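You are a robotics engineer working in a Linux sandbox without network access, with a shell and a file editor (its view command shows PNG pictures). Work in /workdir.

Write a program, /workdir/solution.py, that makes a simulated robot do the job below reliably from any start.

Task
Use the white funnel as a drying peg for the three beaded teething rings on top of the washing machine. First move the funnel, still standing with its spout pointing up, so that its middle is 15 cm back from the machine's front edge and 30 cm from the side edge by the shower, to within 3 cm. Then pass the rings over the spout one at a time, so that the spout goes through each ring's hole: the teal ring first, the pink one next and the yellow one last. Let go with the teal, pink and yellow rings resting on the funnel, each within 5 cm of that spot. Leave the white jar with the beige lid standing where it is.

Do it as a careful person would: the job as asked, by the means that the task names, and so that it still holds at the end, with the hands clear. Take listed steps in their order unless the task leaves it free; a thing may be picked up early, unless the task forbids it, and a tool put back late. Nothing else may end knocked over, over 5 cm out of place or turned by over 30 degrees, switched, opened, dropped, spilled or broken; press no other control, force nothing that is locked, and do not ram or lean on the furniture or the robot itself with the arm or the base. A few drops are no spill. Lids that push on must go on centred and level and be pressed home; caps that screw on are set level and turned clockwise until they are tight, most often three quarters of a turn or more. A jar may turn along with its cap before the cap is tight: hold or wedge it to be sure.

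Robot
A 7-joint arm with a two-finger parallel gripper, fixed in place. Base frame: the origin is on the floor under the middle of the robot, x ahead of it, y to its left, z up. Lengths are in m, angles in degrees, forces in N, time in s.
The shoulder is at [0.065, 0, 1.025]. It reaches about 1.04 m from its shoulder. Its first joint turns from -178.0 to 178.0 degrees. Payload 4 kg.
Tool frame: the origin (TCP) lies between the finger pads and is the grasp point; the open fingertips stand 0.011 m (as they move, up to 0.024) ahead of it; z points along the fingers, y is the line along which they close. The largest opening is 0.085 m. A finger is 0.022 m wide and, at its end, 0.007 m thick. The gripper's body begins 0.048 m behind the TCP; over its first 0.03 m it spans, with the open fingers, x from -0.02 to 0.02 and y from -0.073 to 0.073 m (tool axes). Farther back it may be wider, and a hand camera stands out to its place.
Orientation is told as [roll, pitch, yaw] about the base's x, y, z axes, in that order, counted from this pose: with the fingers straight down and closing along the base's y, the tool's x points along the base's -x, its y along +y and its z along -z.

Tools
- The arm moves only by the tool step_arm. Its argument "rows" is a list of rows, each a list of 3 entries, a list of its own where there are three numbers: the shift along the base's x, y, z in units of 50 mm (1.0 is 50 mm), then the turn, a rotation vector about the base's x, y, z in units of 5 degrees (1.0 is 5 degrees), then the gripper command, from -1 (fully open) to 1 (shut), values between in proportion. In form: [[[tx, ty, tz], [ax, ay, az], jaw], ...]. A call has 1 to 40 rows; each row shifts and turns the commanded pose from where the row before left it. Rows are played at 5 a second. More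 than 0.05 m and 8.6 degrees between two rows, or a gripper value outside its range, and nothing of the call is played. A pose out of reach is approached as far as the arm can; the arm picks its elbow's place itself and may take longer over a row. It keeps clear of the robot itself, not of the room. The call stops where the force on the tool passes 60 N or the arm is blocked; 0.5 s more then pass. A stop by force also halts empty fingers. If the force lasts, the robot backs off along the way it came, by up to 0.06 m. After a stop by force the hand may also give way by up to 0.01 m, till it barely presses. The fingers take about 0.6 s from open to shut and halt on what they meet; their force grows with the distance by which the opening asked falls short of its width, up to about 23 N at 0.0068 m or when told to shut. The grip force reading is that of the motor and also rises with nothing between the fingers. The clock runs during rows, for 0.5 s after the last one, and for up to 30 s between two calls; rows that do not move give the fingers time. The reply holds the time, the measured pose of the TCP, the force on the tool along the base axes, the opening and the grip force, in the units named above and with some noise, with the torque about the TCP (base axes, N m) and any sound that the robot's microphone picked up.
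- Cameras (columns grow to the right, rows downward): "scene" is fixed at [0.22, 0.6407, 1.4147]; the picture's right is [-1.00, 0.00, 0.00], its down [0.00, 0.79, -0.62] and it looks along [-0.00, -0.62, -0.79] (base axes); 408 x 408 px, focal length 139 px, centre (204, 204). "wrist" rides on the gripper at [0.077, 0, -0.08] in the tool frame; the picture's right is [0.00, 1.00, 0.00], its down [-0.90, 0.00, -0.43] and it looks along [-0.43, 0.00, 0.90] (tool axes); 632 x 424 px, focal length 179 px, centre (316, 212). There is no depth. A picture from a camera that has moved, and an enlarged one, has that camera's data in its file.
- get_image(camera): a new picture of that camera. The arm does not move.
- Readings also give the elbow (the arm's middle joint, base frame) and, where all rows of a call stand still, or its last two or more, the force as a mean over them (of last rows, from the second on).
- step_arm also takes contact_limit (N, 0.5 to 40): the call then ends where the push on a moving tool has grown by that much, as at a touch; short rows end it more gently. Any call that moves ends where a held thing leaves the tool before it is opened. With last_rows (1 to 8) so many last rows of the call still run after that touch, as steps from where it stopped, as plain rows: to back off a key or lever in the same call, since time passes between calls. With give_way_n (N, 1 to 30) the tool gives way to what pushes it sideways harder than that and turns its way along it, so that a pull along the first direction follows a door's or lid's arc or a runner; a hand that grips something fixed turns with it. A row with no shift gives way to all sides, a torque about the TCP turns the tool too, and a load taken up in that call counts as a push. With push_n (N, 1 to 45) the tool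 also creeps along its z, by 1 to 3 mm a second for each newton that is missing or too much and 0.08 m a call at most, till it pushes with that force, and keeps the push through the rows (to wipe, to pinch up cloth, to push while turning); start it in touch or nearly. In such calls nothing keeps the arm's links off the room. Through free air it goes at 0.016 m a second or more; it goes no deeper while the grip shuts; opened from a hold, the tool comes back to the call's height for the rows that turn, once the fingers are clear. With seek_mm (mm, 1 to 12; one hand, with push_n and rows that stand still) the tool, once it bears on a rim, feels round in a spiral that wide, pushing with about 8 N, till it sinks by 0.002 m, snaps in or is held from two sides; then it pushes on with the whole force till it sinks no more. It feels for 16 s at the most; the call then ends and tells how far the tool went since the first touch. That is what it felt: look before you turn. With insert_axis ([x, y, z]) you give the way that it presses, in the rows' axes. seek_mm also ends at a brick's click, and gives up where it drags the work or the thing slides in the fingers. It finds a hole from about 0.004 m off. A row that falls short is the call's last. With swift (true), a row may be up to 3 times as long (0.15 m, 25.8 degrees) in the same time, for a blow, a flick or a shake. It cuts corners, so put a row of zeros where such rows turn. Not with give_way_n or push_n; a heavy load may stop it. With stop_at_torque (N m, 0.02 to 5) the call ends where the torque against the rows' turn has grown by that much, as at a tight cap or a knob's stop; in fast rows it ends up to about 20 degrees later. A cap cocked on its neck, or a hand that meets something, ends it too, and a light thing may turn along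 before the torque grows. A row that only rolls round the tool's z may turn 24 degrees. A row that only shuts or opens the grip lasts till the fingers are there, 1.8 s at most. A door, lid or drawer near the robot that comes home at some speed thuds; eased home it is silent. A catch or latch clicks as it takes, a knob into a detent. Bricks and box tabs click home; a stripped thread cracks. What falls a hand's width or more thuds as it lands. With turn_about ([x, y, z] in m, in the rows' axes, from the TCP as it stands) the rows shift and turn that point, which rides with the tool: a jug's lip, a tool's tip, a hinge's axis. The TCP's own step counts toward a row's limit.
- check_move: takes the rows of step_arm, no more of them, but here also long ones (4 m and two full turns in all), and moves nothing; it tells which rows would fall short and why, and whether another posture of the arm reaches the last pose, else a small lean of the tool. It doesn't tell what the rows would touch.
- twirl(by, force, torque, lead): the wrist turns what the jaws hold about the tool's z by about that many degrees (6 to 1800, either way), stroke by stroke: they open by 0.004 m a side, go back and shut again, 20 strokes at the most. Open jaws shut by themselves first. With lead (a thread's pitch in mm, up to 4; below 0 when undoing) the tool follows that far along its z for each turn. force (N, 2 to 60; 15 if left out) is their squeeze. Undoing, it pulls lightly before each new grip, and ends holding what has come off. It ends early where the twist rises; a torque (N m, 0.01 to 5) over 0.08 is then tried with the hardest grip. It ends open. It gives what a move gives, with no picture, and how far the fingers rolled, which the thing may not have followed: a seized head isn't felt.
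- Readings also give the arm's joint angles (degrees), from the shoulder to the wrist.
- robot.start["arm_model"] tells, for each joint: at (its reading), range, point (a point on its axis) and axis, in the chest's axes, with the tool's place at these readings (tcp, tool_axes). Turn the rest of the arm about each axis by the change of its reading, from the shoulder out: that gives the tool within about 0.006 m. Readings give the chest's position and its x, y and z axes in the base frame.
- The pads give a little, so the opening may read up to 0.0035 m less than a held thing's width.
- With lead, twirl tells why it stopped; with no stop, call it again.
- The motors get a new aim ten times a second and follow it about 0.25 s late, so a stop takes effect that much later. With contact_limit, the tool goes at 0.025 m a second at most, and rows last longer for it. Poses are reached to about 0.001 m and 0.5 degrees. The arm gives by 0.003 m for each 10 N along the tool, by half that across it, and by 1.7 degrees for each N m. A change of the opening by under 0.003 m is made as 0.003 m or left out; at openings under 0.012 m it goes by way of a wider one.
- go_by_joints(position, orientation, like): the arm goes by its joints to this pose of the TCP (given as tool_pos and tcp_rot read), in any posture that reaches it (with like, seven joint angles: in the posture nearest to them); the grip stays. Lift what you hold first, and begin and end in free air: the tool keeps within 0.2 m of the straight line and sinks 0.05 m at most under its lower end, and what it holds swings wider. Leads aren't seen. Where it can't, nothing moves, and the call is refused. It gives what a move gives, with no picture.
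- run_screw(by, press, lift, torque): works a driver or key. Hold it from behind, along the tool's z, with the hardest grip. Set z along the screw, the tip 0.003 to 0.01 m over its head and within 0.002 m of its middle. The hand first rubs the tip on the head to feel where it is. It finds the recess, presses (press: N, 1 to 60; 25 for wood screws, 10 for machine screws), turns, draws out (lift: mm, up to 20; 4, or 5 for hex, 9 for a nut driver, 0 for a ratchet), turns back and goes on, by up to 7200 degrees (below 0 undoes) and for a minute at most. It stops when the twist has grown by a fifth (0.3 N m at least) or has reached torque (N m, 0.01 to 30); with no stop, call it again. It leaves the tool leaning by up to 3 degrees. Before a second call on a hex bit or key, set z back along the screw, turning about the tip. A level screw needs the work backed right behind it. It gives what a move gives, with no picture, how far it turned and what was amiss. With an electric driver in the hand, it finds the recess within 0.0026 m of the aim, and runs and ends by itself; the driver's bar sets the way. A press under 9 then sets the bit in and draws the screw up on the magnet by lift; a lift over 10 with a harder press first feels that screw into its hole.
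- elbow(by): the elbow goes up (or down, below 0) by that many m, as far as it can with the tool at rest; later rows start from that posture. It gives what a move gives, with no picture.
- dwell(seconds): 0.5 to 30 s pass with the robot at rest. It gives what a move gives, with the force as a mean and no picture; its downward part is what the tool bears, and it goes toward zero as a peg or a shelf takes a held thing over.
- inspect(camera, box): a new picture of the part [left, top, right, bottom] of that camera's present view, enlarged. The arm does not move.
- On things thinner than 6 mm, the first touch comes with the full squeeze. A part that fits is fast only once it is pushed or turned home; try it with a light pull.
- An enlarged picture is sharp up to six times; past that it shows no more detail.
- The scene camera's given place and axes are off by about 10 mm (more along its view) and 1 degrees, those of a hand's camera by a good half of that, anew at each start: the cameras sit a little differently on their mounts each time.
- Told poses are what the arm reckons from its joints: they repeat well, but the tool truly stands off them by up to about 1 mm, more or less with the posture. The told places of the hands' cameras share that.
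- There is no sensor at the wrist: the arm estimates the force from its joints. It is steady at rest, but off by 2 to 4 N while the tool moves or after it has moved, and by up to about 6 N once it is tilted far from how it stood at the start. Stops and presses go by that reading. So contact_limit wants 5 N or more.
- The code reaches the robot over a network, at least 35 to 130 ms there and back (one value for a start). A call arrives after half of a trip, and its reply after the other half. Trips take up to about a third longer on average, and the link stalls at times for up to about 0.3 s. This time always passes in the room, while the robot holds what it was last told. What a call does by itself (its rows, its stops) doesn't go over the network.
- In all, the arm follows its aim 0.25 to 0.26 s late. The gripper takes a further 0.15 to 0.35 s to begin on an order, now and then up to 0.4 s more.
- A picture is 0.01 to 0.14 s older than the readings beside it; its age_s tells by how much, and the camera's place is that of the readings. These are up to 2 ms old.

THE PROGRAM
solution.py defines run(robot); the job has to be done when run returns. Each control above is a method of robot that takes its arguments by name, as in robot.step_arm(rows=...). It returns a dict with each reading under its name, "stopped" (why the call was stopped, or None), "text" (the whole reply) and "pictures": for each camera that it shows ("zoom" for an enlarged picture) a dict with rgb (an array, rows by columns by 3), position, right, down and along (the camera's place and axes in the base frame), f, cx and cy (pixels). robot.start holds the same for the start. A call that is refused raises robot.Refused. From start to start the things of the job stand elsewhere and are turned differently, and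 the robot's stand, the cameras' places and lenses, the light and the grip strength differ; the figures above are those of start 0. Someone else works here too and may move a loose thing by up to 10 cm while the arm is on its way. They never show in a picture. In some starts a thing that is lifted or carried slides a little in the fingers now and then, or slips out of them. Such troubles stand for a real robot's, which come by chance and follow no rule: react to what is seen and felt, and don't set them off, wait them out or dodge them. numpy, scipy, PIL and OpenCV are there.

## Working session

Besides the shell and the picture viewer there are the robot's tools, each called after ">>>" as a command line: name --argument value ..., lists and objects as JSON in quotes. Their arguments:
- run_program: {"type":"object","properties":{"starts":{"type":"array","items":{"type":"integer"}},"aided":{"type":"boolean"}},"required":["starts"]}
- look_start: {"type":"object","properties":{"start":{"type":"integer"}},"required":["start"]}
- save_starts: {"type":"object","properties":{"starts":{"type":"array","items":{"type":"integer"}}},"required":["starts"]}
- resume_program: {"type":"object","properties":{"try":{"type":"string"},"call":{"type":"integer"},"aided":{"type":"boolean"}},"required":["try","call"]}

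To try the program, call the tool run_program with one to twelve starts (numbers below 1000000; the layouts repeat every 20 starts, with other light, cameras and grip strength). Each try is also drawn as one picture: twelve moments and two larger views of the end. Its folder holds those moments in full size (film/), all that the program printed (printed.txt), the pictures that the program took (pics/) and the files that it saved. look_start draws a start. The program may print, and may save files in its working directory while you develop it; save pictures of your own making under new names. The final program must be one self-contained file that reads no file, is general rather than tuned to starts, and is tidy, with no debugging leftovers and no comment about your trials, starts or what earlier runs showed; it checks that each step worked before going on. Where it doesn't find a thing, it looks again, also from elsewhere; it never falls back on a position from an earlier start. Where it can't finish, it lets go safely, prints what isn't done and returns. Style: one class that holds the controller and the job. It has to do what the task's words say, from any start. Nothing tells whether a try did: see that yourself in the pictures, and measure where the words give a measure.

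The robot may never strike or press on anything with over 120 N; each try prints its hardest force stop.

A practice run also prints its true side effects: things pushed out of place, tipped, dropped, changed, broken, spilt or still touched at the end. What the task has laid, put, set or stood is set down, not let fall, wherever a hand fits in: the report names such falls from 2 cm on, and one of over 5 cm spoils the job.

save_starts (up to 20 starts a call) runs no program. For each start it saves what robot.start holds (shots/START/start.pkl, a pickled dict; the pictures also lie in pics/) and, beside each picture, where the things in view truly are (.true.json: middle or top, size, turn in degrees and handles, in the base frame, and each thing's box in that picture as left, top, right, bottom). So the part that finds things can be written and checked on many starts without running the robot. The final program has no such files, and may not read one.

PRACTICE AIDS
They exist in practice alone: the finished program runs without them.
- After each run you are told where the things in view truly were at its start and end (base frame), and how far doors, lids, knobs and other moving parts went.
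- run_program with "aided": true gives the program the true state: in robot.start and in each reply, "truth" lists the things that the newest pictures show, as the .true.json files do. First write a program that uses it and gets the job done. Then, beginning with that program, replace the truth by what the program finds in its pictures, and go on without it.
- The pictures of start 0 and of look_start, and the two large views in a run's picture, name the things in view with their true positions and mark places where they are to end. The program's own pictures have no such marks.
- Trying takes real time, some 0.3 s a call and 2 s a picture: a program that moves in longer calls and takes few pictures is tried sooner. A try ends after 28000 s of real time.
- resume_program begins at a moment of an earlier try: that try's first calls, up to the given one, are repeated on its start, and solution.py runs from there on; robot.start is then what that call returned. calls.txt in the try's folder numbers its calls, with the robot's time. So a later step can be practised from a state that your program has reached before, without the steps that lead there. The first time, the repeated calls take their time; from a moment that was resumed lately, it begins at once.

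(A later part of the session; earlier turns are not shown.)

```bash
cd /workdir; python3 - <<'E'
import glob
from PIL import Image, ImageDraw
R=sorted(glob.glob('runs/057_*')+glob.glob('runs/058_*'))
M=Image.new('RGB',(6*300,4*220))
for i,r in enumerate(R):
    im=Image.open(r+'/film.png').convert('RGB'); w,h=im.size
    c=im.crop((810,600,1110,820)); ImageDraw.Draw(c).text((3,3),r[-3:],fill=(255,0,0)); M.paste(c,(i%6*300,i//6*220))
    s=''.join({'step_arm':'.','inspect':'i','get_image':'G','go_by_joints':'J'}.get(l.split()[-1],'?') for l in open(r+'/calls.txt'))
    print(r[-3:],len(s),s)
M.save('/tmp/ends.png')
E
```

```text
524 139 .GJ.i.GiJ.iG.i..iJ.iG...i.i...........iJ.Gi..i.......i...ii.i.i......i.iJ.Gi..i.......i...iii.i.i......i.iJ.Gi..i......i...iii.i.i......i.i
525 131 .GJ.i.GiJ.iG.i.i...........iJ.Gi..i........i...ii.i.i......i.iJ.Gi..i........i...iii.i.i......i.iJ.Gi..i.......i...iii.i.i......i.i
526 137 .GJ.i.GiJ.iG.i..iJ.iG.i.i...........iJ.Gi..i.......i...ii.i.i......i.iJ.Gi..i.......i...iii.i.i......i.iJ.Gi..i......i...iii.i.i......i.i
527 143 .GJ.i.G.iGJ.iG...i.i...........iJ.Gi..i..iJ.Gi..i........i...ii.i.i......i.iJ.Gi..i.......i...iii.i.i......i.iJ.Gi..i......i...iii.i.i......i.i
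528 139 .GJ.i.GiJ.iG..i.i...........iJ.Gi..i......i...ii.i.i......i.iJ.Gi..i..iJ.Gi..i........i...iii.i.i......i.iJ.Gi..i......i...iii.i.i......i.i
529 131 .GJ.i.G.iJ.iG..i.i...........iJ.Gi..i........i...ii.i.i......i.iJ.Gi..i.......i...iii.i.i......i.iJ.Gi..i......i...iii.i.i......i.i
530 132 .GJ.i.G.iJ.iG.i.i............iJ.Gi..i.......i...ii.i.i......i.iJ.Gi..i.......i...iii.i.i......i.iJ.Gi..i........i...iii.i.i......i.i
531 138 .GJ.i.GiJ.iG..i.i...........iJ.Gi..i......i...ii.i.i......i.iJ.Gi..i..iJ.Gi..i.......i...iii.i.i......i.iJ.Gi..i......i...iii.i.i......i.i
532 139 .GJ.i.G.iJ.iG..i.i...........iJ.Gi..i.......i...ii.i.i......i.iJ.Gi..i..iJ.Gi..i......i...iii.i.i......i.iJ.Gi..i......i...iii.i.i......i.i
533 131 .GJ.i.GiJ.iG..i.i...........iJ.Gi..i.......i...ii.i.i......i.iJ.Gi..i........i...iii.i.i......i.iJ.Gi..i.......i...iii.i.i......i.i
534 181 .GJ.i.GiJ.iG.i.i...........iJ.iG...i.i............iJ.Gi..i........i.......i.iJ.Gi..i.......i...ii.i.i......i.iJ.Gi..i........i...iii.i.i......i.iJ.Gi..i.........i...iii.i.i......i.i
535 154 .GJ.i.GiJ.iG..i.i...........iJ.Gi..i.......i........i.iJ.Gi..i......i...ii.i.i......i.iJ.Gi..i......i...iii.i.i......i.iJ.Gi..i......i....iii.i.i......i.i
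536 140 .GJ.i.GiJ.iG.i.i...........iJ.Gi..i..iJ.Gi..i.......i...ii.i.i......i.iJ.Gi..i......i...iii.i.i......i.iJ.Gi..i.........i...iii.i.i......i.i
537 141 .GJ.i.GiJ.iG.i.i............iJ.Gi..i..iJ.Gi..i.......i...ii.i.i......i.iJ.Gi..i.......i...iii.i.i......i.iJ.Gi..i........i...iii.i.i......i.i
538 132 .GJ.i.GiJ.iG...i.i...........iJ.Gi..i......i...ii.i.i......i.iJ.Gi..i.......i...iii.i.i......i.iJ.Gi..i.........i...iii.i.i......i.i
539 128 .GJ.i.GiJ.iG.i.i...........iJ.Gi..i......i...ii.i.i......i.iJ.Gi..i.......i...iii.i.i......i.iJ.Gi..i.......i...iii.i.i......i.i
540 126 .GJ.i.GiJ.iG.i.i...........iJ.Gi..i......i...ii.i.i......i.iJ.Gi..i......i...iii.i.i......i.iJ.Gi..i......i...iii.i.i......i.i
541 130 .GJ.i.G.iJ.iG.i.i...........iJ.Gi..i.......i...ii.i.i......i.iJ.Gi..i.......i...iii.i.i......i.iJ.Gi..i.......i...iii.i.i......i.i
542 130 ..GJ.i.G.iJ.iG.i.i...........iJ.Gi..i.......i...ii.i.i......i.iJ.Gi..i.......i...iii.i.i......i.iJ.Gi..i......i...iii.i.i......i.i
543 131 .GJ.i.G.iJ.iG..i.i...........iJ.Gi..i.......i...ii.i.i......i.iJ.Gi..i.......i...iii.i.i......i.iJ.Gi..i.......i...iii.i.i......i.i
544 163 .GJ.i.GiJ.iG.i.i...........iJ.Gi..i..iJ.Gi..i........i.......i.iJ.Gi..i......i...ii.i.i......i.iJ.Gi..i......i...iii.i.i......i.iJ.Gi..i.......i...iii.i.i......i.i
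545 130 .GJ.i.GiJ.iG.i.i...........iJ.Gi..i......i...ii.i.i......i.iJ.Gi..i........i...iii.i.i......i.iJ.Gi..i........i...iii.i.i......i.i
546 139 .GJ.i.GiJ.iG..i..iJ.iG.i.i...........iJ.Gi..i.......i...ii.i.i......i.iJ.Gi..i.......i...iii.i.i......i.iJ.Gi..i.......i...iii.i.i......i.i
547 142 .GJ.i.GiGJ.iG...i.i...........iJ.Gi..i..iJ.Gi..i........i...ii.i.i......i.iJ.Gi..i.......i...iii.i.i......i.iJ.Gi..i......i...iii.i.i......i.i
```

View /tmp/ends.png

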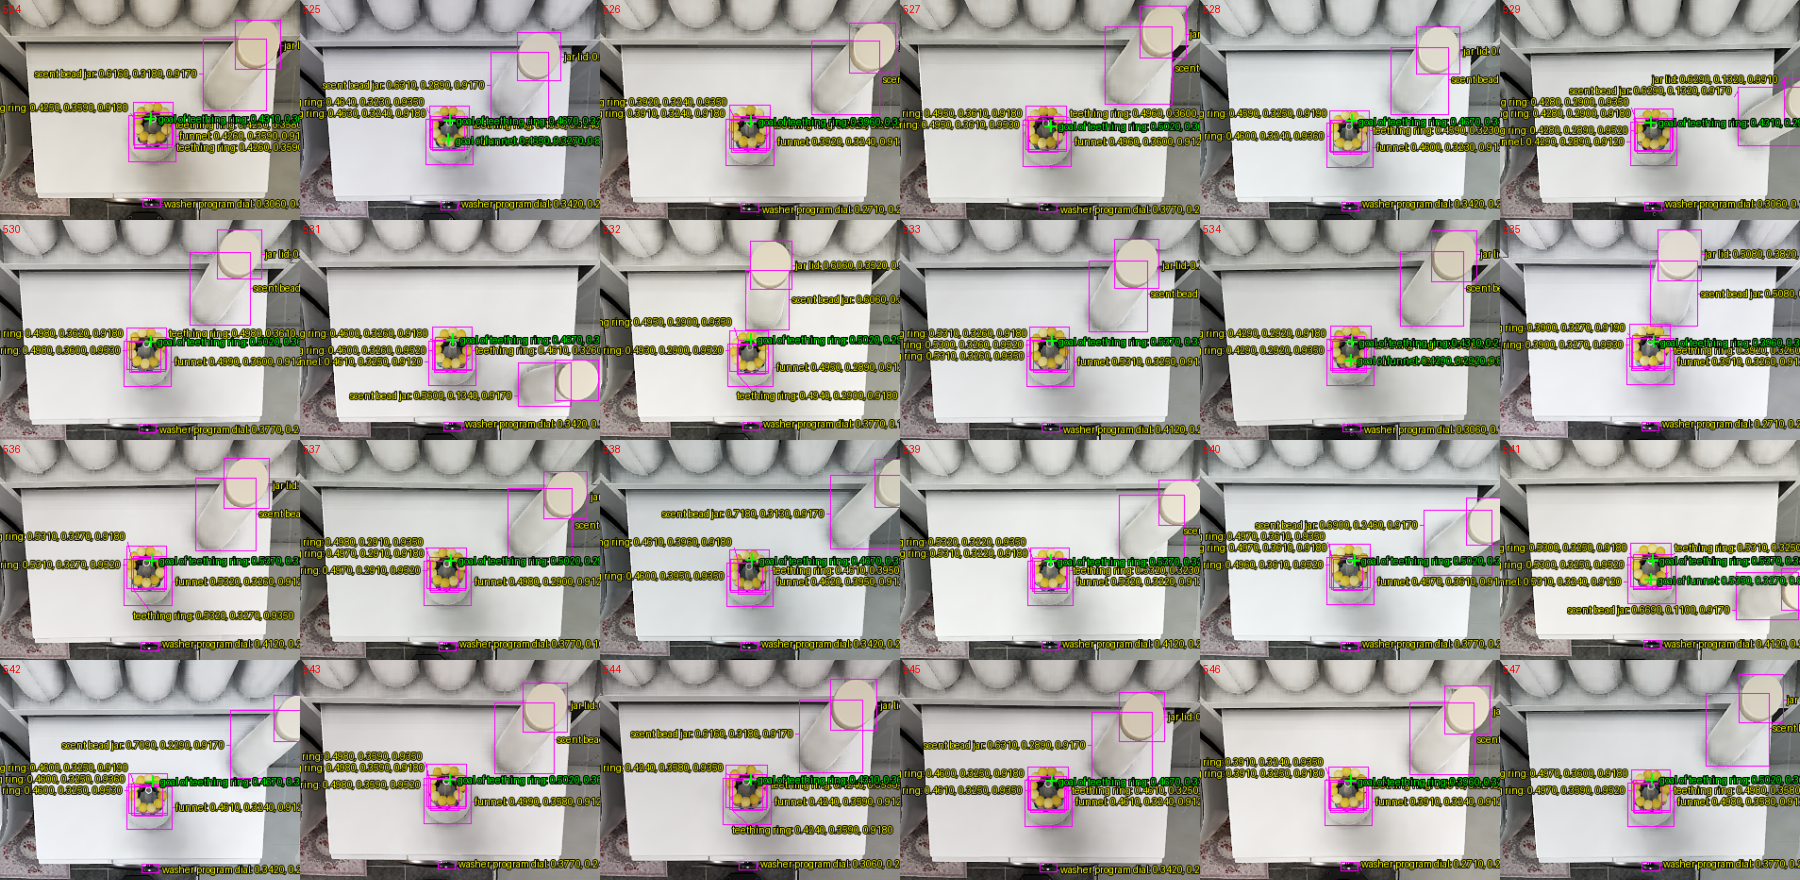

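View /workdir/runs/057_start534/film.png

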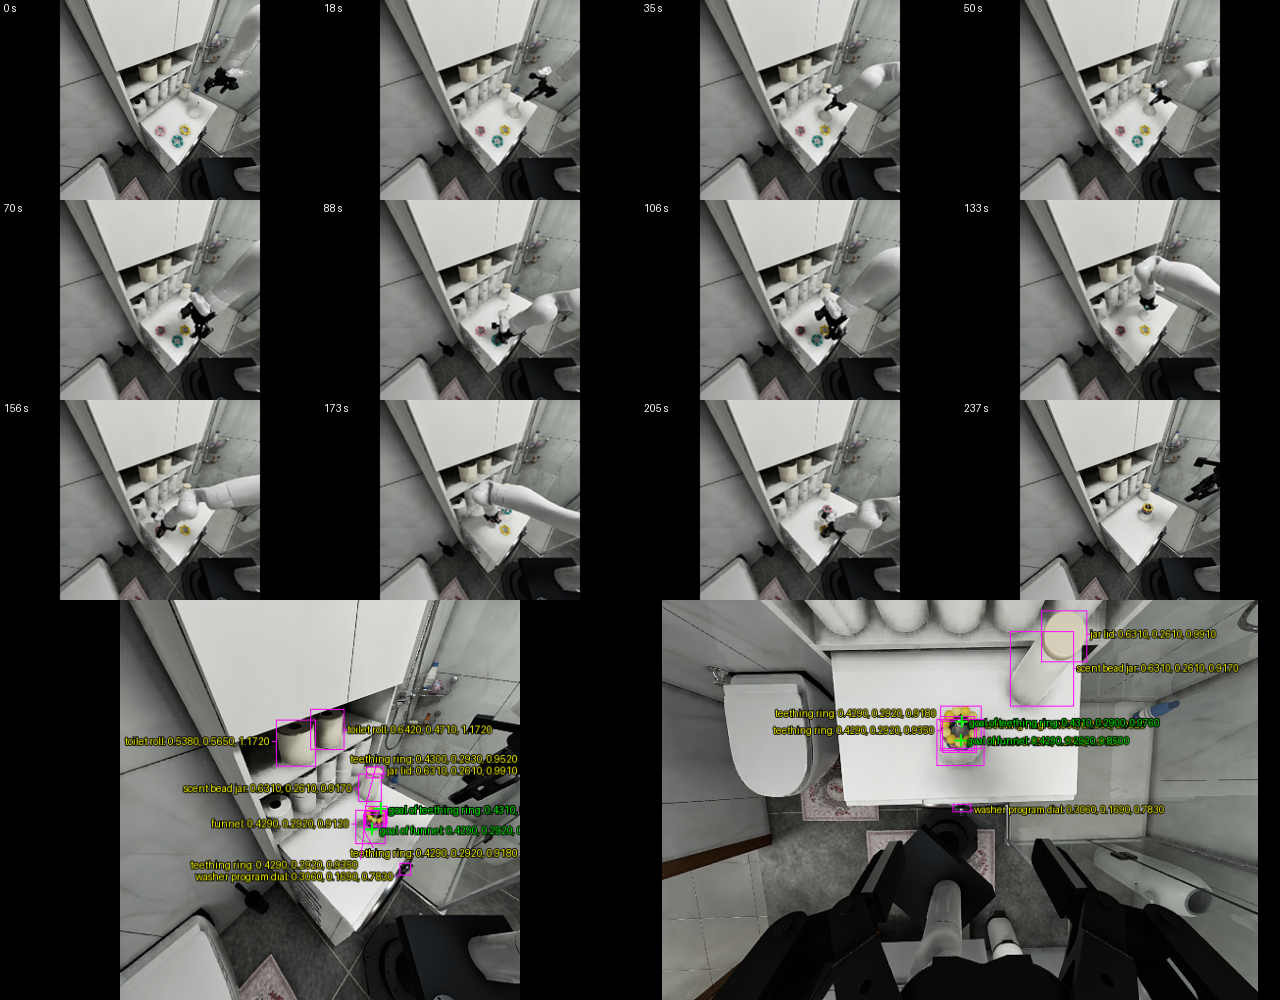

